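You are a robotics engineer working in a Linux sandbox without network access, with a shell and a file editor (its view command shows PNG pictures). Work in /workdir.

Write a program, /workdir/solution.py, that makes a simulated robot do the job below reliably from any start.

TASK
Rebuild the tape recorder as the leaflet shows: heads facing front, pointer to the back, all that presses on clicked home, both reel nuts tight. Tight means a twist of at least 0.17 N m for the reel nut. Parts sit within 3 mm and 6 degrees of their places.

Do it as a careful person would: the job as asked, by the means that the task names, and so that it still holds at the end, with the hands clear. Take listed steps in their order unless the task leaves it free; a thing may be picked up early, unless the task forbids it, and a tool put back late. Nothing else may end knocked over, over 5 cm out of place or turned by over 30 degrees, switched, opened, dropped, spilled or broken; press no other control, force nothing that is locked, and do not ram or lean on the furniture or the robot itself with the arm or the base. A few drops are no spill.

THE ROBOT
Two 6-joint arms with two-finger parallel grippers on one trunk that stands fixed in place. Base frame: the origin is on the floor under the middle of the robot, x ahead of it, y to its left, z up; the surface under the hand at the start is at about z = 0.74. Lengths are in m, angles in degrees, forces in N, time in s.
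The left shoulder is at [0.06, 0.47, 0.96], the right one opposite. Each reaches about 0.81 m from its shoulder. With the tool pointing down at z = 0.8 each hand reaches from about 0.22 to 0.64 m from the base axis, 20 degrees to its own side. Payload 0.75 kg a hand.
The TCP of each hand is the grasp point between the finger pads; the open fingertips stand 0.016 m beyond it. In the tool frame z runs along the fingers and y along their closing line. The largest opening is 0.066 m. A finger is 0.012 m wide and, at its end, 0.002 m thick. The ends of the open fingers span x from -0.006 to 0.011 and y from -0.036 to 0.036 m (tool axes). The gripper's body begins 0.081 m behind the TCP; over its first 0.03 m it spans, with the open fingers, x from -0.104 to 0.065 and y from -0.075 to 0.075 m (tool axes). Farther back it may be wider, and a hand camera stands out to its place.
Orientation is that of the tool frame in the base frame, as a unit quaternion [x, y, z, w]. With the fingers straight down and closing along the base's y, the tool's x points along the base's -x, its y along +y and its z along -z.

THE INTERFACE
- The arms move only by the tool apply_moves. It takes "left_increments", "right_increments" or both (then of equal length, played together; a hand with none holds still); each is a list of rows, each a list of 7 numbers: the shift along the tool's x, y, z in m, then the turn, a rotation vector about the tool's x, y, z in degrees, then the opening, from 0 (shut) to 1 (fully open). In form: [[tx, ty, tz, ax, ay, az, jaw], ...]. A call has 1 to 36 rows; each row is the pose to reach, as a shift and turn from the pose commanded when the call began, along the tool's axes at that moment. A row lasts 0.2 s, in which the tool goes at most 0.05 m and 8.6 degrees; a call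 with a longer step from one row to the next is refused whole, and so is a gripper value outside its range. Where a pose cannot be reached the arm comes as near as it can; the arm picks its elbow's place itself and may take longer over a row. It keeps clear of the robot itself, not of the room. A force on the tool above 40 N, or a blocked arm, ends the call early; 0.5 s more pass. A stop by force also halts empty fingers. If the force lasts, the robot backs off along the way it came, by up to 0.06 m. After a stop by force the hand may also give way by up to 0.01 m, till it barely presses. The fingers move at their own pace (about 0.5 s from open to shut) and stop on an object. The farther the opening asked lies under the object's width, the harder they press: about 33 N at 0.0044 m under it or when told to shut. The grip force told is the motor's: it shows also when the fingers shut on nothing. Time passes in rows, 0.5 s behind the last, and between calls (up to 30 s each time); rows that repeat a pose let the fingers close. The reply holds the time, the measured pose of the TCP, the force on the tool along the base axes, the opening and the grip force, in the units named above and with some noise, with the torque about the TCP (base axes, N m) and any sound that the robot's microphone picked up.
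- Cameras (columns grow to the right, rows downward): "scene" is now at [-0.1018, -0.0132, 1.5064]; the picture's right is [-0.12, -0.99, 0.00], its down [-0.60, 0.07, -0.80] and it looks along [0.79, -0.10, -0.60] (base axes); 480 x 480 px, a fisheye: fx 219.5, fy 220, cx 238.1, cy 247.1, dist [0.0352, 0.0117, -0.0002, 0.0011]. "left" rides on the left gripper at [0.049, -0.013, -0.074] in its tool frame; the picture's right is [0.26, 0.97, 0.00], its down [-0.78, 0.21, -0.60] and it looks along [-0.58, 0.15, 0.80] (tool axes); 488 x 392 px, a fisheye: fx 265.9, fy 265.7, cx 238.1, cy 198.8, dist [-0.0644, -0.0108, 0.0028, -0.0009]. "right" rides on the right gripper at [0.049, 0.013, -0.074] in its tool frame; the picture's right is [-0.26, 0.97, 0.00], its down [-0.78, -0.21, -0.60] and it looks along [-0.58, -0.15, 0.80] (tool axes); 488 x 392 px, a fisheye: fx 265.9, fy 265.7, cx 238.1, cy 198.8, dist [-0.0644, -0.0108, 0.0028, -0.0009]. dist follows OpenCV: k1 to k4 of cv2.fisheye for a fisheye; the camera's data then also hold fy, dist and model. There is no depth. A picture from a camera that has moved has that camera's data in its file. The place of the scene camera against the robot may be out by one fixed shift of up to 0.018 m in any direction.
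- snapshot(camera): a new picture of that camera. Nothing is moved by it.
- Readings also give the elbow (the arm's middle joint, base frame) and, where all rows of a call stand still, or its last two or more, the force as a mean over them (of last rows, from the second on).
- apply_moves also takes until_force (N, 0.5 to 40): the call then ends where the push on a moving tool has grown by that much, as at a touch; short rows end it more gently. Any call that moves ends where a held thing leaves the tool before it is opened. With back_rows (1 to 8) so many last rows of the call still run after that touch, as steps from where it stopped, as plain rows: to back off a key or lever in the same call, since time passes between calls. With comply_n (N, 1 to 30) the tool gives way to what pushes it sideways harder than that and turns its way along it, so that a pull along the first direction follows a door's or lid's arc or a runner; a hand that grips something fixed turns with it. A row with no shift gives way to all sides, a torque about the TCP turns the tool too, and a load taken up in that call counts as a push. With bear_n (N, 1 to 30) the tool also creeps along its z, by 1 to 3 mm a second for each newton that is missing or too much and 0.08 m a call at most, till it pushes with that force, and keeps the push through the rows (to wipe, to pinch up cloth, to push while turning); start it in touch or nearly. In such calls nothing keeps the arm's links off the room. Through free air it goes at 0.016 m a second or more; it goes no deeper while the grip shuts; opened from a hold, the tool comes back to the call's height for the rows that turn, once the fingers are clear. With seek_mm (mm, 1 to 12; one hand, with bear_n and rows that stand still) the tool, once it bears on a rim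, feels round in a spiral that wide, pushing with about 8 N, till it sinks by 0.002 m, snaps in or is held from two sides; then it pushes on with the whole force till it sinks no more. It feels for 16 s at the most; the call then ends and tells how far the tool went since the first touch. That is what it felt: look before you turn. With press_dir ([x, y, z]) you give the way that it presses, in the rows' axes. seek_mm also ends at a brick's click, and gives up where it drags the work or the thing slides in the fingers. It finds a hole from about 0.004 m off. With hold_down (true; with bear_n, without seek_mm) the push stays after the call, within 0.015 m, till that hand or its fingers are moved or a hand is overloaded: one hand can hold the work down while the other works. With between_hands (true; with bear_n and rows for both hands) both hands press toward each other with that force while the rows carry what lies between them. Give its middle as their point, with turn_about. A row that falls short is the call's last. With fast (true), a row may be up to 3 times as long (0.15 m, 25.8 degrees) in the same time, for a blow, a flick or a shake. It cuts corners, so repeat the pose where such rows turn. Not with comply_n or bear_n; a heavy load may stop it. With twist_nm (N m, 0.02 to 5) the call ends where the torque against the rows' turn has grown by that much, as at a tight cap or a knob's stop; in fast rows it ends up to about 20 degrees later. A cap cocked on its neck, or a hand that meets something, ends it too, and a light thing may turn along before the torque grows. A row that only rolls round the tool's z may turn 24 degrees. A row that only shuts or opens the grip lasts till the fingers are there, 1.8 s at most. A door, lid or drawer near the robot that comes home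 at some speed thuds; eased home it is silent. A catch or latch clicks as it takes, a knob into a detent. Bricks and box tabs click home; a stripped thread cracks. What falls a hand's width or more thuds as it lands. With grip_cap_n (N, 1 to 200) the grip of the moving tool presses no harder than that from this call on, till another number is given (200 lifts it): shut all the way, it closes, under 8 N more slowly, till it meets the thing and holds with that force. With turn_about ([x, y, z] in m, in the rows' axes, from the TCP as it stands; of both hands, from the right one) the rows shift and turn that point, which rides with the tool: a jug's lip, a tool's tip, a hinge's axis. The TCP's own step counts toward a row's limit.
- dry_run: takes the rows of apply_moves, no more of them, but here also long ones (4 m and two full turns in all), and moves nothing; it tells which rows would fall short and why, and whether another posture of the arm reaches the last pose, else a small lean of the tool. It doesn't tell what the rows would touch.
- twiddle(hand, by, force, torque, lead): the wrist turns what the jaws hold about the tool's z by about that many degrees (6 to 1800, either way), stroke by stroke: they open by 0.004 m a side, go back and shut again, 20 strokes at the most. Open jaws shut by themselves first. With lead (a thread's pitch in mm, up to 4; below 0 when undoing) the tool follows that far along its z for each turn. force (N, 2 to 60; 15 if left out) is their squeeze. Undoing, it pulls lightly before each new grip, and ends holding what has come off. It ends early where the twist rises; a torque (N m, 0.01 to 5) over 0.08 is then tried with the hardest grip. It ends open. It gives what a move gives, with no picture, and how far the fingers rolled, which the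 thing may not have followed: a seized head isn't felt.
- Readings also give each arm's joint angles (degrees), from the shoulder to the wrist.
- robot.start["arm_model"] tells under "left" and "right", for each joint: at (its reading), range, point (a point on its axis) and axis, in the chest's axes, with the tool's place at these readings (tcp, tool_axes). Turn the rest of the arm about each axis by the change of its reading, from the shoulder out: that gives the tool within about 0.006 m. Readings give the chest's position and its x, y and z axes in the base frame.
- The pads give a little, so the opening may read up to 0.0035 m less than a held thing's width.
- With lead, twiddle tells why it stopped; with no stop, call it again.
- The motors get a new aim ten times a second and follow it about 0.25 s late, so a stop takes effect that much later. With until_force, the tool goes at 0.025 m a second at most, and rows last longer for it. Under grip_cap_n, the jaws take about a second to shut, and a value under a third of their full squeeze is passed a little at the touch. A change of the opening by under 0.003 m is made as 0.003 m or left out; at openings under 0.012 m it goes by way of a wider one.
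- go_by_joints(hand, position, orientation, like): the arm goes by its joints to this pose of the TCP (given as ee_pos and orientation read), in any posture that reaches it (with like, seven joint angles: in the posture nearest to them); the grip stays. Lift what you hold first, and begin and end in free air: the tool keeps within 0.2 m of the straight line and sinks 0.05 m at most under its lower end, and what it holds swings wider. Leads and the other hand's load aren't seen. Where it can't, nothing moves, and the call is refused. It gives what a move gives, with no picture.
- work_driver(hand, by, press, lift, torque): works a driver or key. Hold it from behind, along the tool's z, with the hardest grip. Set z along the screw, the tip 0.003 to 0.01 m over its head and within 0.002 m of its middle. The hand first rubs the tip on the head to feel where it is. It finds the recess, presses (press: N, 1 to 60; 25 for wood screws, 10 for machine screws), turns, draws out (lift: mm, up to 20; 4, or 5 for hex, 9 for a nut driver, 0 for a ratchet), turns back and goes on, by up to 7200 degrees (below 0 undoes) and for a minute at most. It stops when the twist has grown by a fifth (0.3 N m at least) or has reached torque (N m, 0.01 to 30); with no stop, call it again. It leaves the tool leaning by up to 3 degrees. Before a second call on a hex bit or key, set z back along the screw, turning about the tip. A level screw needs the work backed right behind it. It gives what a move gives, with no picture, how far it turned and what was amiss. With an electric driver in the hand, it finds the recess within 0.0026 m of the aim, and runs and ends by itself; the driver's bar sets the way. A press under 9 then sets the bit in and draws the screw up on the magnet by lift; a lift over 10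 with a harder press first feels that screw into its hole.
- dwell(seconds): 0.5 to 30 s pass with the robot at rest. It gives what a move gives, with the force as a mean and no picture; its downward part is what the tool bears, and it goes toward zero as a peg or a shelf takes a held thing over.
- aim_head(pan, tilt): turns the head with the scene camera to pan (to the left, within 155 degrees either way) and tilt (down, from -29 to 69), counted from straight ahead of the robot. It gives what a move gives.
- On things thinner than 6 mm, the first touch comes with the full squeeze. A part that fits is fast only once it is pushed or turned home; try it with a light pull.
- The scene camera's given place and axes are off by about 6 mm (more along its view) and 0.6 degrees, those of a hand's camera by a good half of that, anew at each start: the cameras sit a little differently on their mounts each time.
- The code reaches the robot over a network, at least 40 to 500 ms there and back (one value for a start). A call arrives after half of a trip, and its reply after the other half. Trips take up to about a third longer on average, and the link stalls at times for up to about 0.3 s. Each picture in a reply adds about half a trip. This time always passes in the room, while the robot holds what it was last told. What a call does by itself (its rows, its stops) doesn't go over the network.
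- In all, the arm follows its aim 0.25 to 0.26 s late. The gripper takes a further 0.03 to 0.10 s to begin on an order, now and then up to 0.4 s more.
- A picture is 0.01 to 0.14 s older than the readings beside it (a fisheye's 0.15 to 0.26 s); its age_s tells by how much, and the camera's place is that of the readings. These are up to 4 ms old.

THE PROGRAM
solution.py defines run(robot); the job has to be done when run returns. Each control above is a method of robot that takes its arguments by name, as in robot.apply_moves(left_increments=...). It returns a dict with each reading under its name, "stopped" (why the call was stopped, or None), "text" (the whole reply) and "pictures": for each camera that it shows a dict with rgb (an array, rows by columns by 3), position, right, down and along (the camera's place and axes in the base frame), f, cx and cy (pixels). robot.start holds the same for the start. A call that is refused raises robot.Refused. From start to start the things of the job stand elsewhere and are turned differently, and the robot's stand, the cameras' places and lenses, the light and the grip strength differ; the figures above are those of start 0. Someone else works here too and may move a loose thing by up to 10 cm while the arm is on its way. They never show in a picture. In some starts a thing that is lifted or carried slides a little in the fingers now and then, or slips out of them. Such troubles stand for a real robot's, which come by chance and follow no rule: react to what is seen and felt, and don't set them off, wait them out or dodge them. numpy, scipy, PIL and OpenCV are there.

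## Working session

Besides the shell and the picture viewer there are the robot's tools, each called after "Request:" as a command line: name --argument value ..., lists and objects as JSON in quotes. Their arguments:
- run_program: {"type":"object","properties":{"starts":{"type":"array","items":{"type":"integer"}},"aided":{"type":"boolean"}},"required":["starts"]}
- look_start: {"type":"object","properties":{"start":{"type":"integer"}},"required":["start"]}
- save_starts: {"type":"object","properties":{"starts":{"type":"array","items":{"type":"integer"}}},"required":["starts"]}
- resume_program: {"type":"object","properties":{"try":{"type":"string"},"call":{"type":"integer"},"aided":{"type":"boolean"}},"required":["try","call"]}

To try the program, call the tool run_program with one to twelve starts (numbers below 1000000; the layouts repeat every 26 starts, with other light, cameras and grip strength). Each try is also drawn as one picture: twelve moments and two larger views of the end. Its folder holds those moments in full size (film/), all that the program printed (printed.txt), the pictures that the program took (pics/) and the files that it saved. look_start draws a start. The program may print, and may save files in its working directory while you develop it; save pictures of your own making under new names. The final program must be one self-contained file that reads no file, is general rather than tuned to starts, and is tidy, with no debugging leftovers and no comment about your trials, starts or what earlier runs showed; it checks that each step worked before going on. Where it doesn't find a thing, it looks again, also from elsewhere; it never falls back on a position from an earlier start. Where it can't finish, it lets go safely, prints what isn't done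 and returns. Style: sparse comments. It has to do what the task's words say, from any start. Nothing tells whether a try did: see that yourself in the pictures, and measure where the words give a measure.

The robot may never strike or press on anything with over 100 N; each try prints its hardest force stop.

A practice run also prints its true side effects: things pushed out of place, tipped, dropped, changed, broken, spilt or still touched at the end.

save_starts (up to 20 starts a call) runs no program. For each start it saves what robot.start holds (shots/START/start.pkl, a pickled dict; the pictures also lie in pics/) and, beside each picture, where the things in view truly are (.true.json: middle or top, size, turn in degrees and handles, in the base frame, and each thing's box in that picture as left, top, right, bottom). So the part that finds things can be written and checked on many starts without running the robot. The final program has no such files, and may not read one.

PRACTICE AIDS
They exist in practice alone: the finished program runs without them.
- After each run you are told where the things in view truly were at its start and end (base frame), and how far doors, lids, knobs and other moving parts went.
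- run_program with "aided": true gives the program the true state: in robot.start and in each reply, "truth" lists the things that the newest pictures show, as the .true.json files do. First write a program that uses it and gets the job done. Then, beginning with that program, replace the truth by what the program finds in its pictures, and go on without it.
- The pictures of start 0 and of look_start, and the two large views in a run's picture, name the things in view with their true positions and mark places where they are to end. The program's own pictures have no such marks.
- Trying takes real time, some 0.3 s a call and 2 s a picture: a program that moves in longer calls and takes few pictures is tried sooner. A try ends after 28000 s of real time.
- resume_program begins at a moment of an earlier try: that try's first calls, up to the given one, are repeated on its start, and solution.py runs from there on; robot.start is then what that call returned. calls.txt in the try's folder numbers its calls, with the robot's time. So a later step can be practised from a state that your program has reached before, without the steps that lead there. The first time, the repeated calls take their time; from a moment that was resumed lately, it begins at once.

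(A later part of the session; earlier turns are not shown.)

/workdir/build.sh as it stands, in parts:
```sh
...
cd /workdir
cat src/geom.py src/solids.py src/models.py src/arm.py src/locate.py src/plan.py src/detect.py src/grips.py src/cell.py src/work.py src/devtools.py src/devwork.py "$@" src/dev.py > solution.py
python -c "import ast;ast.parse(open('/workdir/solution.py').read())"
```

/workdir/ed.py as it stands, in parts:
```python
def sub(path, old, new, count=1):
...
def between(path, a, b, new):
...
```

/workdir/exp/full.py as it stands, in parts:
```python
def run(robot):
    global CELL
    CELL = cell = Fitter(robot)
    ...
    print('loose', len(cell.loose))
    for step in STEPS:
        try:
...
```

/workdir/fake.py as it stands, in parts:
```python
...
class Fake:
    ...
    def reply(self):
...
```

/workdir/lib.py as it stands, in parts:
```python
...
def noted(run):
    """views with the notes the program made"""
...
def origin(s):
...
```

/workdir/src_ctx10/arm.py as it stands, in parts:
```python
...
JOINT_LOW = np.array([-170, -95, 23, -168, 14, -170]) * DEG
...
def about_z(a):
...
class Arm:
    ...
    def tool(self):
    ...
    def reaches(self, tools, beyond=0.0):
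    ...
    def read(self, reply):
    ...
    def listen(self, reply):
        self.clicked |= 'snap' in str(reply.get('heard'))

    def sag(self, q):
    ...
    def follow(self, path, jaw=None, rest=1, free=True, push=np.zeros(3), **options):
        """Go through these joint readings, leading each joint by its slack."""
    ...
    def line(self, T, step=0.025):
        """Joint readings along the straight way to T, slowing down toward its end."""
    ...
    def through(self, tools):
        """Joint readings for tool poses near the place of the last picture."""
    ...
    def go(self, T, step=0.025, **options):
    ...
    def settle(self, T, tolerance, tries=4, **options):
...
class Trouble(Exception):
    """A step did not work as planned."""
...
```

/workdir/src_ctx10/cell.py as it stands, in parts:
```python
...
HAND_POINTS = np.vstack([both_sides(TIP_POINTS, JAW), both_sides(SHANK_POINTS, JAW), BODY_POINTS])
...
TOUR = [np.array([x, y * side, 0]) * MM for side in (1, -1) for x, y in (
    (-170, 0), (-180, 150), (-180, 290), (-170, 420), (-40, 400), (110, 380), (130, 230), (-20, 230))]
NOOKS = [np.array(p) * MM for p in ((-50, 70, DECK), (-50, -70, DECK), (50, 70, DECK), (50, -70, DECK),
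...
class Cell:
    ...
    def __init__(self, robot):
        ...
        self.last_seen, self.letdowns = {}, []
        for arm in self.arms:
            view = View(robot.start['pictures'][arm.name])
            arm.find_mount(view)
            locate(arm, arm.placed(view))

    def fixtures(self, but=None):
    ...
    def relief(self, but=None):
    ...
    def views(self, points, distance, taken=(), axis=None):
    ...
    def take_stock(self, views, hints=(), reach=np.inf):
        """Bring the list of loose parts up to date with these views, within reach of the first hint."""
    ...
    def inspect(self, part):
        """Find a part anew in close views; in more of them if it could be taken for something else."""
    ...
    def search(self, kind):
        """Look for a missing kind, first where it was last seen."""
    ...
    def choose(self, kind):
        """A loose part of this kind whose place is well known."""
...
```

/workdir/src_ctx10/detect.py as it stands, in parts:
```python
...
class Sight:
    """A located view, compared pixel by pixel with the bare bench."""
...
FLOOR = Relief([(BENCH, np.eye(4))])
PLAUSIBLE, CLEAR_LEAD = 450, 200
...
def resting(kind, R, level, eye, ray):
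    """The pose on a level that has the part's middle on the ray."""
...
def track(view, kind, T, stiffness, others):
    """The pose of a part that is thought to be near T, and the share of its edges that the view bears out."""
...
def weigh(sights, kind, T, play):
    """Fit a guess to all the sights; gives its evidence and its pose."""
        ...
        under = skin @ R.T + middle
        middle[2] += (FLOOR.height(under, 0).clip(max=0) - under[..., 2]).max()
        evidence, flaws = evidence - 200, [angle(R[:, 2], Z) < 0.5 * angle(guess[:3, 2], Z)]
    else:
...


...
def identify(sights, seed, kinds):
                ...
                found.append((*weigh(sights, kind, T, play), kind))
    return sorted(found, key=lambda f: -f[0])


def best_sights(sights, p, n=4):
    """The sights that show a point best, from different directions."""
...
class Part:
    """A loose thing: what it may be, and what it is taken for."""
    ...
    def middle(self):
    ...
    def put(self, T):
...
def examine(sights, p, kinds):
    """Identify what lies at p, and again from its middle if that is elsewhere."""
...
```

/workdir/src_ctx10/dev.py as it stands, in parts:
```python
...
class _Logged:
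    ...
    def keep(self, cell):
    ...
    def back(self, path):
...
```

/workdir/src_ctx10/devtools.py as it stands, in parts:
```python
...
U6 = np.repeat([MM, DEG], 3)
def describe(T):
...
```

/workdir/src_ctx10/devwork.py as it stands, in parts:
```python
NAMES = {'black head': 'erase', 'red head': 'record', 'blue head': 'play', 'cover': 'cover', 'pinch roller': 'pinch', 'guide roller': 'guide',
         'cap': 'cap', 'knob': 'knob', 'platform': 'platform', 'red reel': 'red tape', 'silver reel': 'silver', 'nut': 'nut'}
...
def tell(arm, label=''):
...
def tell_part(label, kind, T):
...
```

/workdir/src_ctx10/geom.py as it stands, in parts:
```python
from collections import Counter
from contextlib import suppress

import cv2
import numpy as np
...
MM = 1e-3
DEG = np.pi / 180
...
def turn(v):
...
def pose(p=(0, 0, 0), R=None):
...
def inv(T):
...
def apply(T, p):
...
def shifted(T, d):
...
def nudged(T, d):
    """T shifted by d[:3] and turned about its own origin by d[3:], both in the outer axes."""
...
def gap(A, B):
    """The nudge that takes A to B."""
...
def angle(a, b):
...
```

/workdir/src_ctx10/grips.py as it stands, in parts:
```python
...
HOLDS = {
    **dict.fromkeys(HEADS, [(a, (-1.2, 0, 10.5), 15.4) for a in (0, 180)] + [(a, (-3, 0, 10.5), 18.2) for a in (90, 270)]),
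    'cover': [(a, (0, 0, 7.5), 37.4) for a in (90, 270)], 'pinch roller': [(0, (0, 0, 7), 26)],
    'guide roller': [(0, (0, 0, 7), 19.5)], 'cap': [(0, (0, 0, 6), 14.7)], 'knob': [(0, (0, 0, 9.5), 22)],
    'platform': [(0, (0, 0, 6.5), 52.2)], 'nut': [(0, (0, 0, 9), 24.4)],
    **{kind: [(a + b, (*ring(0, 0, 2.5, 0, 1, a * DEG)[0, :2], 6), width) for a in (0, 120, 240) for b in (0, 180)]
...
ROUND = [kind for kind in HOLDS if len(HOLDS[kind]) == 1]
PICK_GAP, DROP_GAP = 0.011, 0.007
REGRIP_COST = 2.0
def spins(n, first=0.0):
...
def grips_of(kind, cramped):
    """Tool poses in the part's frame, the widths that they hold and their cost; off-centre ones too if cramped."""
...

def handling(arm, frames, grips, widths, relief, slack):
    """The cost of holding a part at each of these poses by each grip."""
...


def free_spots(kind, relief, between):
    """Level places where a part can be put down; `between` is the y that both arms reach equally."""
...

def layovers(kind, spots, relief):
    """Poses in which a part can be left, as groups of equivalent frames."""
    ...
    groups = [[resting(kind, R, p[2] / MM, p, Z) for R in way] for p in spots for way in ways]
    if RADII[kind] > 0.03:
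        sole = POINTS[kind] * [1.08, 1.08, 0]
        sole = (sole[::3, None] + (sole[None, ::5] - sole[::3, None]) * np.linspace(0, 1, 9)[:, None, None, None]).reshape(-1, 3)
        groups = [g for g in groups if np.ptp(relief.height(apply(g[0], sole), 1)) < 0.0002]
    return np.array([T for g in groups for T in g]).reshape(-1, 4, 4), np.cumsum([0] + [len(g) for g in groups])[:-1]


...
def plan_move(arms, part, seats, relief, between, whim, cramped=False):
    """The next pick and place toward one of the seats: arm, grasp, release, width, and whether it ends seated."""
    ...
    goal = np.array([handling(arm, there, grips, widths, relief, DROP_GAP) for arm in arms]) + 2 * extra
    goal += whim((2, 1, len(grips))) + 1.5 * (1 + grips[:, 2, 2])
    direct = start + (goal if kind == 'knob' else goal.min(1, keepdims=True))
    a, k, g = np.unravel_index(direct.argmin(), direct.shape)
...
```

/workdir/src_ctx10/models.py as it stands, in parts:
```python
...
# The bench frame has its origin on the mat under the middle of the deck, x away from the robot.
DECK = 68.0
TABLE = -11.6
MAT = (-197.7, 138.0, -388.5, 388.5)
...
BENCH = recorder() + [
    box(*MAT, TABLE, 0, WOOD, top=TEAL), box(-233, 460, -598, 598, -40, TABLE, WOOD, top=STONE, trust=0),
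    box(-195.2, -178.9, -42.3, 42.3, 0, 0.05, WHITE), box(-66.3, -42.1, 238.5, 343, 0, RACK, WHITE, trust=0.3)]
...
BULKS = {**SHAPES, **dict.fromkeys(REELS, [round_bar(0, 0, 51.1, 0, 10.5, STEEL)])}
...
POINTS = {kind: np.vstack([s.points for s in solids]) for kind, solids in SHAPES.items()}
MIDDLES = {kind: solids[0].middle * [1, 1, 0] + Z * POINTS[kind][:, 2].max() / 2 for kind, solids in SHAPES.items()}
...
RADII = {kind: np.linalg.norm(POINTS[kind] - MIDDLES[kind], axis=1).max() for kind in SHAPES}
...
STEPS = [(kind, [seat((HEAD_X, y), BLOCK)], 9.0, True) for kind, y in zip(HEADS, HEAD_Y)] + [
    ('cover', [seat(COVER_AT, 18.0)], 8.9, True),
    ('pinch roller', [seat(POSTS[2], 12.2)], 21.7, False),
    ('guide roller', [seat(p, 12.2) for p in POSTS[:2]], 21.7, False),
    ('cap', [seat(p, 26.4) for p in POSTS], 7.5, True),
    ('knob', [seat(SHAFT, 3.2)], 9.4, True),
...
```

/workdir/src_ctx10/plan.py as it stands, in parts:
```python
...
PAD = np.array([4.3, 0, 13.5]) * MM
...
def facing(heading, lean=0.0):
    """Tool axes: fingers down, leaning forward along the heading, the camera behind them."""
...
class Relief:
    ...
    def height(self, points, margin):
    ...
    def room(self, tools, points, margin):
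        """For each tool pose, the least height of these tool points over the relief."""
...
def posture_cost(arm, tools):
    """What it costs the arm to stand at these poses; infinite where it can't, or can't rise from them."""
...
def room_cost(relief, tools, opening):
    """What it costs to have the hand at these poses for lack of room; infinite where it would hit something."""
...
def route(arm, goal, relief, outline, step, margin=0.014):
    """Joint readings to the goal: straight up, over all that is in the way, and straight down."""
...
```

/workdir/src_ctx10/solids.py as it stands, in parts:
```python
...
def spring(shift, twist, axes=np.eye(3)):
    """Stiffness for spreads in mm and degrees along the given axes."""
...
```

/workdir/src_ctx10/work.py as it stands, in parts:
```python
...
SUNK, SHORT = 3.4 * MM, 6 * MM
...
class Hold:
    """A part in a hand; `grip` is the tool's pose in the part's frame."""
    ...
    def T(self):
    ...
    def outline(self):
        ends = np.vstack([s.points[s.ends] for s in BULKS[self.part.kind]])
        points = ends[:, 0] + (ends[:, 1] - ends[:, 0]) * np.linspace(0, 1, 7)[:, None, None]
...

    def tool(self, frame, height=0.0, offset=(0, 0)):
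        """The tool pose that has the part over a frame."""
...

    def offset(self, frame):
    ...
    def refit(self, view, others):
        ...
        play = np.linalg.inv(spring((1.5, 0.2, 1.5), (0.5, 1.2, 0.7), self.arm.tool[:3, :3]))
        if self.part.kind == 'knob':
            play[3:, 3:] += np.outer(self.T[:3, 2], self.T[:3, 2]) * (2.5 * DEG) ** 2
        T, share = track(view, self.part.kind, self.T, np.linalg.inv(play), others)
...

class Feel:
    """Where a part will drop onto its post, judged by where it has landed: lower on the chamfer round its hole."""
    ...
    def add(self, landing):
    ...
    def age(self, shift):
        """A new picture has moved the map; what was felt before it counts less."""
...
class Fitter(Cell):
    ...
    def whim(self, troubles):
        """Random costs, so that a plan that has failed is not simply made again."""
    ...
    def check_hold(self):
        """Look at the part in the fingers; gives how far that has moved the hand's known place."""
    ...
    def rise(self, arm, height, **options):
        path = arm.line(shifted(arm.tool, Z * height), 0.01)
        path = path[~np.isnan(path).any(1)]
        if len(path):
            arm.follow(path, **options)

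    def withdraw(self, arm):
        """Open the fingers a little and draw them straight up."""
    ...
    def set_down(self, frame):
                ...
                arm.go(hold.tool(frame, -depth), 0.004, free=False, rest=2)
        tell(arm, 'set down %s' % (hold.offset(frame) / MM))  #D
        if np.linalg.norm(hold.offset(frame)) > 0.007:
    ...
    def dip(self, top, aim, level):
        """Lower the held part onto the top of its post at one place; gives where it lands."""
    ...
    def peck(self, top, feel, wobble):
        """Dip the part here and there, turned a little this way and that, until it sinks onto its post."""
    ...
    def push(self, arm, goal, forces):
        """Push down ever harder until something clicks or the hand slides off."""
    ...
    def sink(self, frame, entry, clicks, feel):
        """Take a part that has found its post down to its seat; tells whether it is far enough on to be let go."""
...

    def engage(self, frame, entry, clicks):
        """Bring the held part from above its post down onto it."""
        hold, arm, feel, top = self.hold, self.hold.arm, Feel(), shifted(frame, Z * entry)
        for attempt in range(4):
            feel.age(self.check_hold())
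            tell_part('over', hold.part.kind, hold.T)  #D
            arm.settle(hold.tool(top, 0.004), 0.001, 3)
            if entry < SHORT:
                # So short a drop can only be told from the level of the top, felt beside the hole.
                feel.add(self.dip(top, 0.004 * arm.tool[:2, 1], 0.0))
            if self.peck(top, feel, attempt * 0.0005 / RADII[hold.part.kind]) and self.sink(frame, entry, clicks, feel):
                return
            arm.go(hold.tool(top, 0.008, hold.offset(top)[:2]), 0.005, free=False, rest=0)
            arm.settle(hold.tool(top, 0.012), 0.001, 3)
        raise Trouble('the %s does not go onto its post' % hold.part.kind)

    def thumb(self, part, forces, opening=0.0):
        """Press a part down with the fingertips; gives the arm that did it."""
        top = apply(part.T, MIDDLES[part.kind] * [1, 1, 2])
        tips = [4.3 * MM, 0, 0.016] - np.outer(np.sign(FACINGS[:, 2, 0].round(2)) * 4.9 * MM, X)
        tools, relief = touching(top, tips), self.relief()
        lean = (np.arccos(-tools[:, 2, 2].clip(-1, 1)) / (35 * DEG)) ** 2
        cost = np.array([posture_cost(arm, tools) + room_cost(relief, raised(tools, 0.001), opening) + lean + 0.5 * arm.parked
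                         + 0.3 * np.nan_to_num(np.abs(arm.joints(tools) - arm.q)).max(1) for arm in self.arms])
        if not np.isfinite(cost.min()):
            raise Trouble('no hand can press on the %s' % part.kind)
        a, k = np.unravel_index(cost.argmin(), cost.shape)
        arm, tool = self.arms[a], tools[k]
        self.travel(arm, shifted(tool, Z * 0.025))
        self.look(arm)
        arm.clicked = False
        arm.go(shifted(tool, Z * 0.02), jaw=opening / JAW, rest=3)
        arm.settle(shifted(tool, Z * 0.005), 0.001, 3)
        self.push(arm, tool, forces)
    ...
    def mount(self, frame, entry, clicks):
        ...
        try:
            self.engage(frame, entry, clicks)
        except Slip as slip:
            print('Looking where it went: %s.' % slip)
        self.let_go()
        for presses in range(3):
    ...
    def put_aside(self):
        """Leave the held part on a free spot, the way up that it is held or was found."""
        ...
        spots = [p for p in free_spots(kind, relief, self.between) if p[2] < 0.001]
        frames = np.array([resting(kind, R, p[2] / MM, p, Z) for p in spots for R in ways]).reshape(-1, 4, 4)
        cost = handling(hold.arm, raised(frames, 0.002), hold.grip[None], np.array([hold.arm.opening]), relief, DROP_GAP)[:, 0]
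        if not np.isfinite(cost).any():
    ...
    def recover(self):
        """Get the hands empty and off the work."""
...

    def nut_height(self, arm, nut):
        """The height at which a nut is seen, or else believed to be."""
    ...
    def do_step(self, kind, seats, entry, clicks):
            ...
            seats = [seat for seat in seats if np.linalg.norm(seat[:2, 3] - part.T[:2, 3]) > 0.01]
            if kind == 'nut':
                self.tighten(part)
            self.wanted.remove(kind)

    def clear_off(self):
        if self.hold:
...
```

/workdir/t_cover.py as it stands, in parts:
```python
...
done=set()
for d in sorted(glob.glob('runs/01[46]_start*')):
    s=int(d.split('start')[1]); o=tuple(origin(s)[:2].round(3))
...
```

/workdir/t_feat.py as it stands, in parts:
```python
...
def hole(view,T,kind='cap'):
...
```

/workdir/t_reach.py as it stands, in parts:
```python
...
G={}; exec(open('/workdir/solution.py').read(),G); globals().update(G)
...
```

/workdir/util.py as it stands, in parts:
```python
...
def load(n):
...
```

```bash
cd /workdir && cat > t_relax.py <<'E'
import glob,re
from util import *
np.set_printoptions(precision=1,suppress=True,linewidth=200)
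rows=[];tot=[]
for d in sorted(glob.glob('runs/016_start*')):
    run,s=int(d[5:8]),int(d.split('start')[1])
    L=[e for e in load((run,s)) if e[1]=='apply_moves']
    for i in range(2,len(L)-1):
        n,name,kw,res=L[i]; h='left' if 'left_increments' in kw else 'right'
        r=kw[h+'_increments']; p=L[i-1][2].get(h+'_increments')
        if len(r)==1 and r[0][6]>0 and p and len(p)==2 and p[-1][6]==0 and 'twist_nm' not in L[i-1][2]:
            P=[np.array(L[j][3][h+'_ee_pos'])*1000 for j in (i-2,i-1,i)]
            rows.append((s,n,P[1][2]-P[0][2],P[2][2]-P[1][2],np.linalg.norm((P[2]-P[1])[:2]),res[h+'_joint angles'][3],res[h+'_opening']*1000))
    t=0
    for l in open(d+'/out.txt',errors='ignore'):
        m=re.search(r'stroke \d+ turned (-?\d+)',l)
        if m: t+=int(m.group(1))
        if 'FIRM' in l: tot.append(t); t=0
rows=np.array(rows); print(len(rows)); print(np.percentile(rows[:,2:5],[1,10,50,90,99],axis=0)); print(rows[np.argsort(-rows[:,2]-rows[:,3])[:10]]); print(tot)
E
timeout 550 python t_relax.py
```

```text
248
[[-0.8 -3.   0. ]
 [-0.1 -0.8  0.1]
 [ 0.1  0.1  0.5]
 [ 0.5  0.6  1.3]
 [ 3.2  2.6  2.1]]
[[ 174.   514.     9.6    2.7    0.3   34.8   29.4]
 [ 160.   448.     0.2    4.5    2.    40.7   59. ]
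 [ 161.   962.     3.9    0.2    0.5   45.2   30.4]
 [ 165.   190.     0.1    3.8    0.4   38.8   31.2]
 [ 160.  1160.     4.5   -1.1    1.6   45.4   29.3]
 [ 167.   614.     2.4    0.7    2.3   44.5   59.3]
 [ 171.   467.     2.2    0.5    0.4   41.8   59.8]
 [ 167.   338.     0.3    2.2    0.6   50.    44.2]
 [ 171.   143.     0.9    1.6    0.9   34.7   24.2]
 [ 162.   344.     0.1    2.3    1.7   65.1   21.1]]
[2285, 2207, 2231, 2274, 2239, 2207, 2156, 2194, 2212, 2215, 2260, 2196, 2223, 2227, 2247, 2211, 2173, 2203, 2271, 2296]
```

```bash
cd /workdir && cat > e10.py <<'E'
exec(open('/workdir/ed.py').read())
# sounds
sub('src/arm.py', """        self.clicked |= 'snap' in str(reply.get('heard'))
""", """        heard = str(reply.get('heard'))
        self.clicked = 'pop' not in heard and (self.clicked or 'snap' in heard)
""")
# rising within reach
sub('src/work.py', """        path = arm.line(shifted(arm.tool, Z * height), 0.01)
        path = path[~np.isnan(path).any(1)]
        if len(path):
""", """        path = arm.line(shifted(arm.tool, Z * height), 0.01)
        path = path[path[:, 2] > JOINT_LOW[2] - 2 * DEG]
        if len(path):
""")
sub('src/work.py', """        for arm in self.arms:
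            if not arm.parked:
                with suppress(Trouble):
                    self.withdraw(arm)
""", """        relief = self.relief()
        for arm in self.arms:
            if arm.jaw == 0 or relief.room(arm.tool, HAND_POINTS, 1) < 0.01:
                with suppress(Trouble):
                    self.withdraw(arm)
""")
# nuts
between('src/work.py', "    def engage(self", "    def thumb(self", '''    def engage(self, frame, entry, clicks):
        """Bring the held part from above its post down onto it."""
        hold, arm, feel, top = self.hold, self.hold.arm, Feel(), shifted(frame, Z * entry)
        for attempt in range(4):
            feel.age(self.check_hold())
            tell_part('over', hold.part.kind, hold.T)  #D
            arm.settle(hold.tool(top, 0.004), 0.001, 3)
            sunk = False
            if entry < SHORT:
                # So short a drop can only be told from the level of the top, felt beside the hole.
                landed = self.dip(top, 0.004 * arm.tool[:2, 1], 0.0)
                sunk = landed[2] < -SUNK
                if not sunk:
                    feel.add(landed)
            if (sunk or self.peck(top, feel, attempt * 0.0005 / RADII[hold.part.kind])) and self.sink(frame, entry, clicks, feel):
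                return
            arm.go(hold.tool(top, 0.008, hold.offset(top)[:2]), 0.005, free=False)
            if hold.offset(top)[2] < -0.002:
                tell(arm, 'CAUGHT %s' % (hold.offset(top) / MM))  #D
                return
            arm.settle(hold.tool(top, 0.012), 0.001, 3)
        raise Trouble('the %s does not go onto its post' % hold.part.kind)

    def start_thread(self, frame):
        """Give the nut a first turn, so that it stays on when the fingers open."""
        hold, arm = self.hold, self.hold.arm
        tools = np.array([hold.tool(frame @ pose(R=about_z(-a * DEG)), -0.001, hold.offset(frame)[:2]) for a in range(6, 31, 6)])
        tools = tools[:np.cumprod(arm.reaches(tools, 2 * DEG)).sum()]
        if len(tools):
            arm.follow(arm.through(tools), free=False, push=-Z * 2)
        tell(arm, 'started %d %s' % (len(tools), hold.offset(frame) / MM))  #D

''')
sub('src/work.py', """            self.engage(frame, entry, clicks)
        except Slip""", """            self.engage(frame, entry, clicks)
            if part.kind == 'nut':
                self.start_thread(frame)
        except Slip""")
sub('src/grips.py', """    goal += whim((2, 1, len(grips))) + 1.5 * (1 + grips[:, 2, 2])
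""", """    if kind == 'nut':
        # It gets its first turn before it is let go.
        goal = np.maximum(goal, np.roll(goal.reshape(-1, len(ends), len(grips)), 2, 1).reshape(goal.shape))
    goal += whim((2, 1, len(grips))) + 1.5 * (1 + grips[:, 2, 2])
""")
# the swing of a part that is held off its middle
sub('src/work.py', """        if self.part.kind == 'knob':
            play[3:""", """        axis, lever = self.arm.tool[:3, 1], apply(self.T, MIDDLES[self.part.kind]) - apply(self.arm.tool, PAD)
        swing = np.r_[np.cross(axis, lever), axis] * np.linalg.norm(lever) / 0.012 * DEG
        play += np.outer(swing, swing)
        if self.part.kind == 'knob':
            play[3:""")
# raking
open('src/grips.py','a').write('''

# The head cover, held by one end, reaches down behind the deck where the fingers do not.
RAKE_GRIPS = np.array([pose(np.array([0, -53, 7.5]) * MM - R @ PAD, R)
                       for R in (facing(np.sign(a) * np.pi / 2, a * DEG) for a in (-45, -40, 45, 50))])
RAKE_END = np.array([(x, 62, z) for x in (-18.7, 18.7) for z in (15, 0)]) * MM
RAKE_WIDTH = HOLDS['cover'][0][2] * MM
EASY_GRASP = 6.0


def grasp_cost(arms, kind, T, relief):
    grips, widths, extra = grips_of(kind, False)
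    frames = T @ spins(24 if kind in ROUND else 1, np.arctan2(T[2, 1], T[2, 0]) * (kind in ROUND))
    return min((handling(arm, frames, grips, widths, relief, PICK_GAP) + extra).min() for arm in arms)


def stranded(arms, part, relief):
    p = part.middle
    return p[0] > BACK * MM and abs(p[1]) < 0.2 and grasp_cost(arms, part.kind, part.T, relief) > EASY_GRASP


def best_raking(arm, grip, part, goal, relief):
    """The cost and the cover's poses of a stroke that draws a part to the nearest edge and along it to y = goal."""
    edge, floor = (MAT[1], TABLE) if part.middle[0] > (MAT[1] + 4) * MM else (BACK, 0)
    outline, best = Hold(arm, Part([(0, None, 'cover')]), grip).outline, (np.inf, None)
    for heading, lean, roll in product(range(45, 81, 5), range(0, 21, 5), (0, 8)):
        out = about_z(-arm.side * heading * DEG)[:, 0]
        R = facing(-arm.side * heading * DEG, lean * DEG) @ turn(-arm.side * roll * DEG * X) @ np.eye(3)[[2, 0, 1]]
        corners = RAKE_END @ R.T
        inmost = (edge + 4) * MM - corners[:, 0].min()
        first = part.middle + out * (RADII[part.kind] + 0.012) - corners[::2].mean(0)
        first[0], first[2] = max(first[0], inmost), (floor + 3.5) * MM - corners[:, 2].min()
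        length = arm.side * (goal - first[1] - corners[::2, 1].mean()) - RADII[part.kind]
        ahead = np.linspace(0, max(length, 0.02), 10)
        frames = np.array([pose([max(first[0] - d * out[0] / abs(out[1]), inmost), first[1] + arm.side * d, first[2]], R) for d in ahead])
        cost = posture_cost(arm, frames @ grip).max() + ((90 - heading) / 30) ** 2 + (lean / 20) ** 2 + (roll / 11) ** 2
        if cost < best[0] and relief.room(frames @ grip, outline, 0).min() > 0.002:
            best = min(best, (cost + room_cost(relief, frames @ grip, RAKE_WIDTH).max(), frames), key=lambda b: b[0])
    return best


def rake_goal(arms, part, side, relief):
    """The nearest y on this side where the part would be easy to take, and what taking it there would cost."""
    places = [np.array([MAT[1] * MM + RADII[part.kind], side * y, 0]) for y in np.arange(0.18, 0.27, 0.02)]
    costs = [grasp_cost(arms, part.kind, resting(part.kind, np.eye(3), TABLE, p, Z), relief)
             + 15 * abs(p[1] - part.middle[1]) for p in places]
    return places[np.argmin(costs)][1] + side * 0.01, min(costs)
''')
sub('src/models.py', "DECK = 68.0\n", "DECK, BACK = 68.0, 115.0\n")
sub('src/geom.py', "from contextlib import suppress\n", "from contextlib import suppress\nfrom itertools import product\n")
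sub('src/cell.py', "(130, 230), (-20, 230))]", "(130, 230), (165, 70), (-20, 230))]")
E
python e10.py; cat ed.py; cat build.sh
```

```text
def sub(path, old, new, count=1):
    s = open(path).read()
    assert s.count(old) >= 1, (path, old)
    open(path, 'w').write(s.replace(old, new, count))
def between(path, a, b, new):
    s = open(path).read()
    i = s.index(a); j = s.index(b, i) if b else len(s)
    open(path, 'w').write(s[:i] + new + s[j:])
#!/bin/bash
# usage: build.sh file...   (core modules are put first, the dev wrapper last)
cd /workdir
cat src/geom.py src/solids.py src/models.py src/arm.py src/locate.py src/plan.py src/detect.py src/grips.py src/cell.py src/work.py src/devtools.py src/devwork.py "$@" src/dev.py > solution.py
python -c "import ast;ast.parse(open('/workdir/solution.py').read())"
```

```bash
cd /workdir && cat > e11.py <<'E'
exec(open('/workdir/ed.py').read())
between('src/work.py', "        ends = np.vstack([s.points[s.ends] for s in BULKS", "    def tool(self, frame", """        return outline_of(self.part.kind, self.grip)

""")
sub('src/grips.py', "def handling(arm", '''def outline_of(kind, grip):
    """Points along the edges of a held part, in the tool's frame."""
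    ends = np.vstack([s.points[s.ends] for s in BULKS[kind]])
    points = ends[:, 0] + (ends[:, 1] - ends[:, 0]) * np.linspace(0, 1, 9)[:, None, None]
    return apply(inv(grip), points.reshape(-1, 3))


def handling(arm''')
sub('src/grips.py', "Hold(arm, Part([(0, None, 'cover')]), grip).outline", "outline_of('cover', grip)")
sub('src/grips.py', """    if RADII[kind] > 0.03:
        sole = POINTS[kind] * [1.08, 1.08, 0]
        sole = (sole[::3, None] + (sole[None, ::5] - sole[::3, None]) * np.linspace(0, 1, 9)[:, None, None, None]).reshape(-1, 3)
        groups = [g for g in groups if np.ptp(relief.height(apply(g[0], sole), 1)) < 0.0002]
""", """    groups = [g for g in groups if has_room(kind, g[0], relief)]
""")
sub('src/grips.py', "def layovers(kind", '''def has_room(kind, frame, relief):
    """Whether a large part, put on a free spot, lies flat with nothing else under it."""
    if RADII[kind] < 0.03:
        return True
    rim = outline_of(kind, np.eye(4))[::3]
    sole = np.vstack([rim * [k, k, 0] for k in (0.3, 0.55, 0.8, 1.08)])
    return abs(frame[2, 2]) > 0.9 and np.ptp(relief.height(apply(frame, sole), 1)) < 0.0002


def layovers(kind''')
sub('src/work.py', """        frames = np.array([resting(kind, R, p[2] / MM, p, Z) for p in spots for R in ways]).reshape(-1, 4, 4)
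""", """        frames = [resting(kind, R, p[2] / MM, p, Z) for p in spots for R in ways]
        frames = np.array([frame for frame in frames if has_room(kind, frame, relief)]).reshape(-1, 4, 4)
""")
sub('src/work.py', "    def nut_height(self", '''    def rake(self, part, goal):
        """Draw a part along the back of the deck with the cover that is in the hand."""
        hold, arm = self.hold, self.hold.arm
        cost, frames = best_raking(arm, hold.grip, part, goal, self.relief(part))
        print('   rake cost %.1f goal %.0f' % (cost, goal / MM), frames is not None and (describe(frames[0] @ hold.grip), describe(frames[-1] @ hold.grip)))  #D
        if not np.isfinite(cost):
            raise Trouble('the cover does not reach behind the deck')
        self.travel(arm, hold.tool(frames[0], 0.025), hold)
        self.check_hold()
        arm.settle(hold.tool(frames[0], 0.012), 0.0015, 3)
        arm.go(hold.tool(frames[0], 0.002), 0.005)
        self.loose.remove(part)
        self.last_seen[part.kind] = part.middle
        for leg in np.array_split(frames[1:], int(abs(frames[-1, 1, 3] - frames[0, 1, 3]) / 0.07) + 1):
            self.check_hold()
            tell_part('raking', 'cover', hold.T); tell_part('  target', part.kind, part.T)  #D
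            arm.follow(arm.through([hold.tool(frame) for frame in leg]))
            tell(arm, 'leg miss %s' % (gap(leg[-1], hold.T) / U6))  #D
        arm.go(shifted(arm.tool, Z * 0.03 - Y * arm.side * 0.006), 0.008)
        self.put_aside()
        line = np.linspace([0.16, goal, 0], part.middle, 3)
        self.take_stock(self.views(line, 0.2), line[:1])

    def bring_rake(self, part, whim):
        """Rake a part out, or first lay the cover where the right hand can take it by one end."""
        cover, relief = self.choose('cover'), self.relief(part)
        frames = np.concatenate([cover.T @ spins(2), layovers('cover', free_spots('cover', relief, self.between), relief)[0]])
        goals = [rake_goal(self.arms, part, arm.side, relief) for arm in self.arms]
        cost = np.array([handling(arm, frames, RAKE_GRIPS, np.full(len(RAKE_GRIPS), RAKE_WIDTH), relief, PICK_GAP) + after
                         + [best_raking(arm, grip, part, goal, relief)[0] for grip in RAKE_GRIPS]
                         for arm, (goal, after) in zip(self.arms, goals)]) + whim((2, 1, len(RAKE_GRIPS)))
        cost[:, 2:] += 2 * REGRIP_COST
        print('   rake goals', goals, 'cost here', cost[:, :2].min(1).ravel(), 'elsewhere', cost[:, 2:].min(1).ravel())  #D
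        if not np.isfinite(cost).any():
            raise Trouble('the %s cannot be raked out' % part.kind)
        a, k, g = np.unravel_index(cost.argmin(), cost.shape)
        if k < 2:
            cover.put(frames[k])
            self.pick(cover, self.arms[a], frames[k] @ RAKE_GRIPS[g], RAKE_WIDTH, PICK_GAP)
            return self.rake(part, goals[a][0])
        seats = frames[cost.min((0, 2)) < cost.min() + 0.7]
        arm, grasp, release, width, _, slack = plan_move(self.arms, cover, seats, self.relief(), self.between, whim)
        frame = release @ inv(grasp) @ cover.T
        self.pick(cover, arm, grasp, width, slack)
        self.set_down(frame)

    def fetch(self):
        """Get out what lies behind the deck beyond the reach of the fingers, while the cover is still loose."""
        troubles = 0
        for _ in range(16):
            relief = self.relief()
            parts = [part for part in self.loose if part.kind != 'cover' and stranded(self.arms, part, relief)]
            if not parts or troubles > 5:
                return
            part = max(parts, key=lambda p: abs(p.middle[1]))
            print('===== fetch', part.kind, part.middle / MM, part.inspected); DEV.keep(self)  #D
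            try:
                if part.inspected:
                    self.bring_rake(part, self.whim(troubles))
                else:
                    self.inspect(part)
            except Trouble as trouble:
                print('Trying again: %s.' % trouble)
                troubles += 1
                self.recover()

    def nut_height(self''')
sub('src/work.py', "lay the cover where the right hand can take it by one end", "lay the cover where a suitable hand can take it by one end")
sub('src/grips.py', "        ahead = np.linspace(0, max(length, 0.02), 10)\n", "        ahead = np.arange(0, max(length, 0.02) + 0.01, 0.01)\n")
sub('exp/full.py', "    for step in STEPS:", "    cell.fetch()\n    for step in STEPS:")
E
python e11.py; ./build.sh exp/full.py; cat > t_rake1.py <<'E'
from t_reach import *
import time
class Got(Exception): pass
for lay,(d,kind,p,w) in CASES.items():
    cell=D.back(keeps(d)[0]); p=np.array(p)*MM; G['CELL']=cell
    cell.loose=[q for q in cell.loose if np.linalg.norm(q.middle-p)>.02]
    part=Part([(1e4,resting(kind,np.eye(3),TABLE,p,Z),kind)]); cell.loose.append(part)
    for q in cell.loose: q.inspected=True
    def pick(pt,arm,grasp,width,slack):
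        print('pick',pt.kind,arm.name,describe(grasp)); cell.hold=Hold(arm,pt,inv(pt.T)@grasp)
    def set_down(frame): print('set down',frame[:3,3]/MM,np.arctan2(frame[1,0],frame[0,0])/DEG); cell.hold.part.put(frame); cell.hold=None
    def travel(arm,goal,hold=None):
        path=route(arm,goal,cell.relief(hold.part),np.vstack([HAND_POINTS,hold.outline]),.025); print('route',len(path),(path[-1]/DEG))
        cell.put_aside(); raise Got()
    cell.pick,cell.set_down,cell.travel=pick,set_down,travel
    t=time.time(); print('LAYOUT',lay,[q.kind for q in cell.loose if stranded(cell.arms,q,cell.relief())],time.time()-t)
    try:
        for _ in range(4): cell.bring_rake(part,cell.whim(0)); print('t',time.time()-t)
    except Got: pass
for d in sorted(glob.glob('runs/01[46]_start*')):
    cell=D.back(keeps(d[5:])[0]); relief=cell.relief()
    print(d[5:],[(q.kind,(q.middle/MM).round().tolist(),round(float(grasp_cost(cell.arms,q.kind,q.T,relief)),1)) for q in cell.loose if q.middle[0]>.115 and abs(q.middle[1])<.26])
E
timeout 570 python -u t_rake1.py | cut -c1-250 | grep -v '\[\]$'
```

```text
LAYOUT 5 ['platform'] 0.14277958869934082
   rake goals [(np.float64(0.26999999999999996), np.float64(7.2866434057009375)), (np.float64(-0.22999999999999998), np.float64(3.2331261596024943))] cost here [inf inf inf inf inf inf inf inf] elsewhere [ inf  inf  inf  inf 10.2 10.  11.1 11.7]
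   plan cover cost 14.0 left rest w 37 [-155  336   12] hd 82 lean +32 -> [-161  -59   12] hd -75 lean +32 cramped
pick cover left [-155  336   12] hd 82 lean +32
set down [-160.  -60.    0.] 15.000000000000002
t 1.577728271484375
   rake goals [(np.float64(0.26999999999999996), np.float64(7.2866434057009375)), (np.float64(-0.22999999999999998), np.float64(3.2331261596024943))] cost here [inf inf inf inf inf inf inf inf] elsewhere [ inf  inf  inf  inf 10.2 10.  11.1 11.7]
   plan cover cost 5.9 right rest w 37 [-160  -60    9] hd 105 lean -14 -> [-110 -330    9] hd 44 lean -14 cramped
pick cover right [-160  -60    9] hd 105 lean -14
set down [-110. -330.    0.] -45.000000000000014
t 2.3183906078338623
   rake goals [(np.float64(0.26999999999999996), np.float64(7.2866434057009375)), (np.float64(-0.22999999999999998), np.float64(3.2331261596024943))] cost here [inf inf inf inf inf inf inf inf] elsewhere [ inf  inf  inf  inf 10.6 10.5 11.5 13.8]
   plan cover cost 0.0 right SEAT w 37 [-110 -330    8] hd 44 lean +0 -> [ -20 -210    7] hd 14 lean +0 
pick cover right [-110 -330    8] hd 44 lean +0
set down [ -20. -210.    0.] -75.00000000000003
t 2.6438417434692383
   rake goals [(np.float64(0.26999999999999996), np.float64(7.2866434057009375)), (np.float64(-0.22999999999999998), np.float64(3.2331261596024943))] cost here [inf inf inf inf 7.1 7.2 inf inf] elsewhere [inf inf inf inf inf inf inf inf]
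pick cover right [ -71 -224    8] hd -165 lean -45
   rake cost 1.9 goal -230 ('[162 -34 108] hd 63 lean +55', '[ 139 -214  108] hd 63 lean +55')
route 19 [ 20.7  57.7  44.3  52.4  40.  -69.7]
set down [-100. -220.    0.] 14.999999999999973
LAYOUT 8 ['cap'] 0.13119196891784668
   rake goals [(np.float64(0.21), np.float64(4.759915747544909)), (np.float64(-0.19), np.float64(inf))] cost here [7.1 6.9 8.1 8.5 inf inf inf inf] elsewhere [12.5 12.1 13.5 15.7  inf  inf  inf  inf]
pick cover left [-108  392    7] hd 75 lean -40
   rake cost 1.3 goal 210 ('[162 -79 109] hd -69 lean +55', '[143 201 109] hd -69 lean +55')
route 26 [ 30.2  56.   47.2  43.8  39.1 -71.5]
set down [-120.  320.    0.] 150.23369806312036
LAYOUT 10 ['pinch roller'] 0.1101679801940918
   rake goals [(np.float64(0.26999999999999996), np.float64(6.612837055073584)), (np.float64(-0.26999999999999996), np.float64(3.239360910156867))] cost here [inf inf inf inf inf inf inf inf] elsewhere [ inf  inf  inf  inf 10.   9.8 10.9 11.5]
   plan cover cost 11.9 left rest w 37 [-153  285    9] hd 53 lean -14 -> [-160   30    9] hd -105 lean -14 cramped
pick cover left [-153  285    9] hd 53 lean -14
set down [-160.   30.    0.] -15.00000000000005
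t 1.4616971015930176
   rake goals [(np.float64(0.26999999999999996), np.float64(6.612837055073584)), (np.float64(-0.26999999999999996), np.float64(3.239360910156867))] cost here [inf inf inf inf inf inf inf inf] elsewhere [ inf  inf  inf  inf 10.   9.8 10.9 11.5]
   plan cover cost 6.6 right rest w 37 [-160   30    9] hd 74 lean +14 -> [-110 -330    9] hd 44 lean +14 cramped
pick cover right [-160   30    9] hd 74 lean +14
set down [-110. -330.   -0.] -45.000000000000014
t 2.241086006164551
   rake goals [(np.float64(0.26999999999999996), np.float64(6.612837055073584)), (np.float64(-0.26999999999999996), np.float64(3.239360910156867))] cost here [inf inf inf inf 7.1 6.7 inf inf] elsewhere [ inf  inf  inf  inf 10.   9.8 10.9 11.4]
pick cover right [-147 -367    7] hd -135 lean -39
   rake cost 1.7 goal -270 ('[ 141 -112  108] hd 68 lean +60', '[ 140 -262  108] hd 68 lean +60')
route 18 [ 22.7  56.9  48.9  62.4  41.  -87. ]
set down [ -90. -240.    0.] -1.773024240548557e-14
LAYOUT 15 ['knob'] 0.14099693298339844
   rake goals [(np.float64(0.22999999999999998), np.float64(2.2845495157872038)), (np.float64(-0.26999999999999996), np.float64(5.654498421343589))] cost here [inf inf inf inf inf inf inf inf] elsewhere [ 9.2  8.9 10.5  inf  inf  inf  inf  inf]
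   plan cover cost 0.3 left SEAT w 37 [-151  321    8] hd -19 lean -15 -> [-20 200   8] hd 0 lean -14 
pick cover left [-151  321    8] hd -19 lean -15
set down [-20. 200.  -0.] 89.99999999999999
t 0.46677184104919434
   rake goals [(np.float64(0.22999999999999998), np.float64(2.2845495157872038)), (np.float64(-0.26999999999999996), np.float64(5.654498421343589))] cost here [5.2 4.9 6.5 inf inf inf inf inf] elsewhere [8.4 8.1 9.3 9.8 inf inf inf inf]
pick cover left [-73 200   7] hd 180 lean -40
   rake cost 1.0 goal 230 ('[156  72 109] hd -79 lean +55', '[144 222 109] hd -79 lean +55')
route 26 [ 25.8  55.8  46.9  55.4  45.9 -81. ]
set down [-120.  320.    0.] -15.000000000000021
014_start104 [('platform', [126.0, 202.0, 6.0], 0.0)]
014_start106 [('platform', [126.0, 213.0, 6.0], 0.6), ('platform', [179.0, -174.0, -5.0], 4.3)]
014_start115 [('pinch roller', [169.0, -215.0, -5.0], inf)]
014_start117 [('pinch roller', [168.0, -204.0, -5.0], inf)]
014_start121 [('cap', [172.0, -232.0, -7.0], 0.9)]
014_start131 [('guide roller', [131.0, -189.0, 7.0], 0.2)]
014_start133 [('platform', [157.0, -205.0, 3.0], 1.3)]
014_start138 [('platform', [130.0, -213.0, 6.0], 1.0)]
014_start142 [('cap', [131.0, -226.0, 5.0], 0.5)]
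016_start161 [('platform', [165.0, -65.0, 2.0], inf)]
016_start163 [('platform', [124.0, 209.0, 6.0], 0.6), ('cap', [131.0, -204.0, 5.0], 0.9)]
016_start165 [('knob', [165.0, 150.0, -3.0], inf), ('guide roller', [133.0, -173.0, 7.0], 2.0)]
016_start166 [('pinch roller', [151.0, -131.0, 1.0], inf)]
016_start167 [('pinch roller', [169.0, -215.0, -5.0], 6.6)]
016_start168 [('cap', [132.0, -226.0, 5.0], 0.5)]
016_start171 [('platform', [126.0, -197.0, 6.0], 0.2), ('guide roller', [160.0, -259.0, -5.0], 0.3)]
016_start172 [('platform', [174.0, 217.0, -5.0], 0.3), ('pinch roller', [169.0, -254.0, -5.0], 0.7)]
016_start174 [('cap', [140.0, -174.0, 5.0], 1.0)]
```

```bash
cd /workdir && for a in "014_start115 pinch" "014_start117 pinch" "016_start167 pinch" "016_start165 knob"; do set -- $a; echo $a; awk -v k="===== $2" 'index($0,k){f=1;next} /=====/{f=0} f' runs/$1/out.txt | grep -a -E "plan|Trying|grasp|MOUNTED|LOST" | cut -c1-150 | head -8; done
```

```text
014_start115 pinch
   plan pinch roller cost 6.3 right SEAT w 26 [ 168 -215   -5] hd -165 lean -40 -> [-68 -80  87] hd -165 lean -40 
238 t489 r at the grasp [2.6 1.1 3. ] F [-12.  -7.   5.] open 37.1 
Trying again: the fingers did not get round the pinch roller.
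   plan pinch roller cost 7.0 right SEAT w 26 [ 169 -215   -5] hd 10 lean +45 -> [-68 -80  87] hd 14 lean +45 
251 t511 r at the grasp [0.9 0.2 0.1] F [-13.  -7.   6.] open 37.1 
270 t536 r MOUNTED pinch roller clicked False F [-1.  0. -5.] open 66.1 
014_start117 pinch
   plan pinch roller cost 10.3 right SEAT w 26 [ 166 -205   -2] hd 21 lean +40 -> [-70 -80  89] hd 14 lean +40 cramped
206 t440 r at the grasp [-0.1 -0.1  0.5] F [-6. -3.  1.] open 32.9 
225 t468 r MOUNTED pinch roller clicked False F [-0.  0. -4.] open 65.9 
016_start167 pinch
   plan pinch roller cost 8.8 right SEAT w 26 [ 169 -215   -5] hd 11 lean +45 -> [-68 -80  87] hd 14 lean +45 
353 t749 r at the grasp [ 0.   0.1 -0.7] F [12.  8. -3.] open 37.0 
385 t798 r MOUNTED pinch roller clicked False F [ 3.  6. -4.] open 66.0 
016_start165 knob
   plan knob cost 5.0 left SEAT w 22 [164 149  -2] hd -61 lean +34 -> [-86 112  81] hd 31 lean +35 
360 t690 l at the grasp [-0.   0.3 -1.4] F [-1.  0.  3.] open 32.8 
377 t716 l MOUNTED knob clicked True F [ 0. -1. -5.] open 27.7 
```

```bash
cd /workdir && cat > e12.py <<'E'
exec(open('/workdir/ed.py').read())
between('src/grips.py', "EASY_GRASP = 6.0", "def best_raking", '''HARD_GRASP = 9.0


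def grasp_cost(arms, kind, T, relief, cramped=False):
    grips, widths, extra = grips_of(kind, cramped)
    frames = T @ spins(24, np.arctan2(T[2, 1], T[2, 0])) if kind in ROUND else T[None]
    return min((handling(arm, frames, grips, widths, relief, DROP_GAP if cramped else PICK_GAP) + extra).min() for arm in arms)


def stranded(arms, part, relief):
    """Whether a part lies so far behind the deck that the fingers can hardly get at it, or not after a slight push."""
    p = part.middle
    pushed = shifted(part.T, [0.003, -0.005 * np.sign(p[1]), 0])
    return p[0] > BACK * MM and abs(p[1]) < 0.26 and grasp_cost(arms, part.kind, pushed, relief, True) > HARD_GRASP


''')
sub('src/grips.py', "for y in np.arange(0.18, 0.27, 0.02)]", "for y in max(0.18, side * part.middle[1] + 0.04) + np.arange(5) * 0.02]")
sub('src/work.py', """            relief = self.relief()
            parts = [part for part in self.loose if part.kind != 'cover' and stranded(self.arms, part, relief)]
""", """            parts = [part for part in self.loose if part.kind != 'cover' and stranded(self.arms, part, self.relief(part))]
""")
sub('src/detect.py', """        middle[2] += (FLOOR.height(under, 0).clip(max=0) - under[..., 2]).max()
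""", """        sunk = (FLOOR.height(under, 0).clip(max=0) - under[..., 2]).max()
        middle[2] += sunk if sunk > -0.004 or RADII[kind] < 0.025 else 0
""")
sub('src/detect.py', """    return sorted(found, key=lambda f: -f[0])
""", """    evidence, T, kind = max(found, key=lambda f: f[0], default=(0, None, None))
    if evidence > 3 * PLAUSIBLE and RADII[kind] > 0.025:
        # A large part that has been dropped may lie propped up on one side.
        middle = pose(MIDDLES[kind])
        for a in range(0, 360, 60):
            propped = nudged(T @ middle, np.r_[0, 0, 0.005, about_z(a * DEG)[:, 0] * 15 * DEG]) @ inv(middle)
            found.append((*weigh(sights, kind, propped, 8), kind))
    return sorted(found, key=lambda f: -f[0])
""")
E
python e12.py; ./build.sh exp/full.py; cat > t_tilt.py <<'E'
from lib import *
import time
exec(open('/workdir/src/devwork.py').read().split('def start_number')[0])
for s,ns,p,kind in ((160,(473,475),(66,325,15),'red reel'),(160,(482,484),(66,325,15),'red reel'),(166,(729,731),(47,-314,15),'silver reel'),(166,(733,735),(47,-314,15),'silver reel'),(160,(455,457),(66,318,15),'red reel'),(166,(713,715),(66,-318,15),'silver reel')):
    V={v.n:v for v in noted((16,s))}; vs=[V[n] for n in ns]
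    sights=[Sight(v,[]) for v in vs]; p=np.array(p)*MM; t=time.time()
    o=examine(best_sights(sights,p),p,['red reel','silver reel','nut','platform'])
    tr=[x for x in vs[0].truth if NAMES[kind] in x['name']][0]
    print(s,ns,'t %.1f'%(time.time()-t),'TRUE',(np.array(tr['centre'])-origin(s))/MM,tr['tilt'])
    for e,T,k in o[:3]: print('    ',round(e),k,apply(T,MIDDLES[k])/MM,angle(T[:3,2],Z)/DEG,T[:2,2])
    for n in sorted(V):
        if ns[1]<n<ns[1]+7:
            T,sh=track(V[n],kind,o[0][1],spring((1.5,1.5,.5),(1,1,3)),[(BENCH,np.eye(4))]); print('   track',n,round(sh,2),gap(o[0][1],T)/U6); break
E
timeout 570 python -u t_tilt.py | cut -c1-200
```

```text
160 (473, 475) t 11.4 TRUE [ 67.5 324.   19.7] 17
     27371 red reel [ 66.95 325.58  19.88] 16.88838948930603 [0.06 0.29]
     27361 red reel [ 66.95 325.58  19.88] 16.88738864311164 [0.06 0.29]
     27361 red reel [ 66.95 325.58  19.88] 16.887587892342808 [0.06 0.29]
   track 477 0.72 [ 0.02  0.35 -0.74 -0.5   0.06  0.22]
160 (482, 484) t 10.3 TRUE [ 67.5 324.   19.7] 17
     27489 red reel [ 67.05 325.6   19.91] 16.921442106438686 [0.06 0.29]
     27488 red reel [ 67.05 325.6   19.91] 16.921273957769852 [0.06 0.29]
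     27487 red reel [ 67.05 325.6   19.91] 16.921282067436184 [0.06 0.29]
   track 486 0.61 [-0.09  0.21 -0.24  0.22 -0.16 -0.05]
166 (729, 731) t 6.8 TRUE [  48.5 -314.    17.7] 14
     32419 silver reel [  47.38 -314.56   17.74] 14.322834907266344 [-0.25  0.03]
     32418 silver reel [  47.39 -314.56   17.74] 14.323327146103528 [-0.25  0.03]
     32417 silver reel [  47.39 -314.56   17.74] 14.323033000299645 [-0.25  0.03]
   track 733 0.72 [-0.17  0.29  0.65 -0.12 -0.13 -0.12]
166 (733, 735) t 7.4 TRUE [  48.5 -314.    17.7] 14
     32286 silver reel [  47.23 -314.43   17.71] 14.289756657784382 [-0.24  0.03]
     32281 silver reel [  47.23 -314.43   17.72] 14.290310293702904 [-0.24  0.03]
     32280 silver reel [  47.23 -314.43   17.71] 14.289919889487606 [-0.24  0.03]
   track 737 0.67 [-0.17 -0.07  0.46  0.01 -0.02  0.09]
160 (455, 457) t 5.4 TRUE [ 66.5 318.   13.7] 0
     37083 red reel [ 65.53 318.78  14.86] 0.0 [-0.  0.]
     36797 red reel [ 65.52 318.78  14.86] 0.0 [-0.  0.]
     27704 red reel [ 65.53 318.78  14.24] 0.0925306274830765 [-0.  0.]
   track 459 0.79 [ 0.03  0.45 -1.17 -0.14 -0.02  0.36]
166 (713, 715) t 4.5 TRUE [  66.5 -318.    13.7] 0
     33050 silver reel [  65.37 -318.75   14.86] 1.5835142153691226e-05 [ 0. -0.]
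     33047 silver reel [  65.37 -318.75   14.86] 1.578904266095767e-05 [ 0. -0.]
     24635 silver reel [  65.37 -318.75   15.18] 0.6735102334296171 [ 0.01 -0.01]
   track 717 0.73 [-0.13 -0.13  0.69  0.31 -0.67 -0.08]
```

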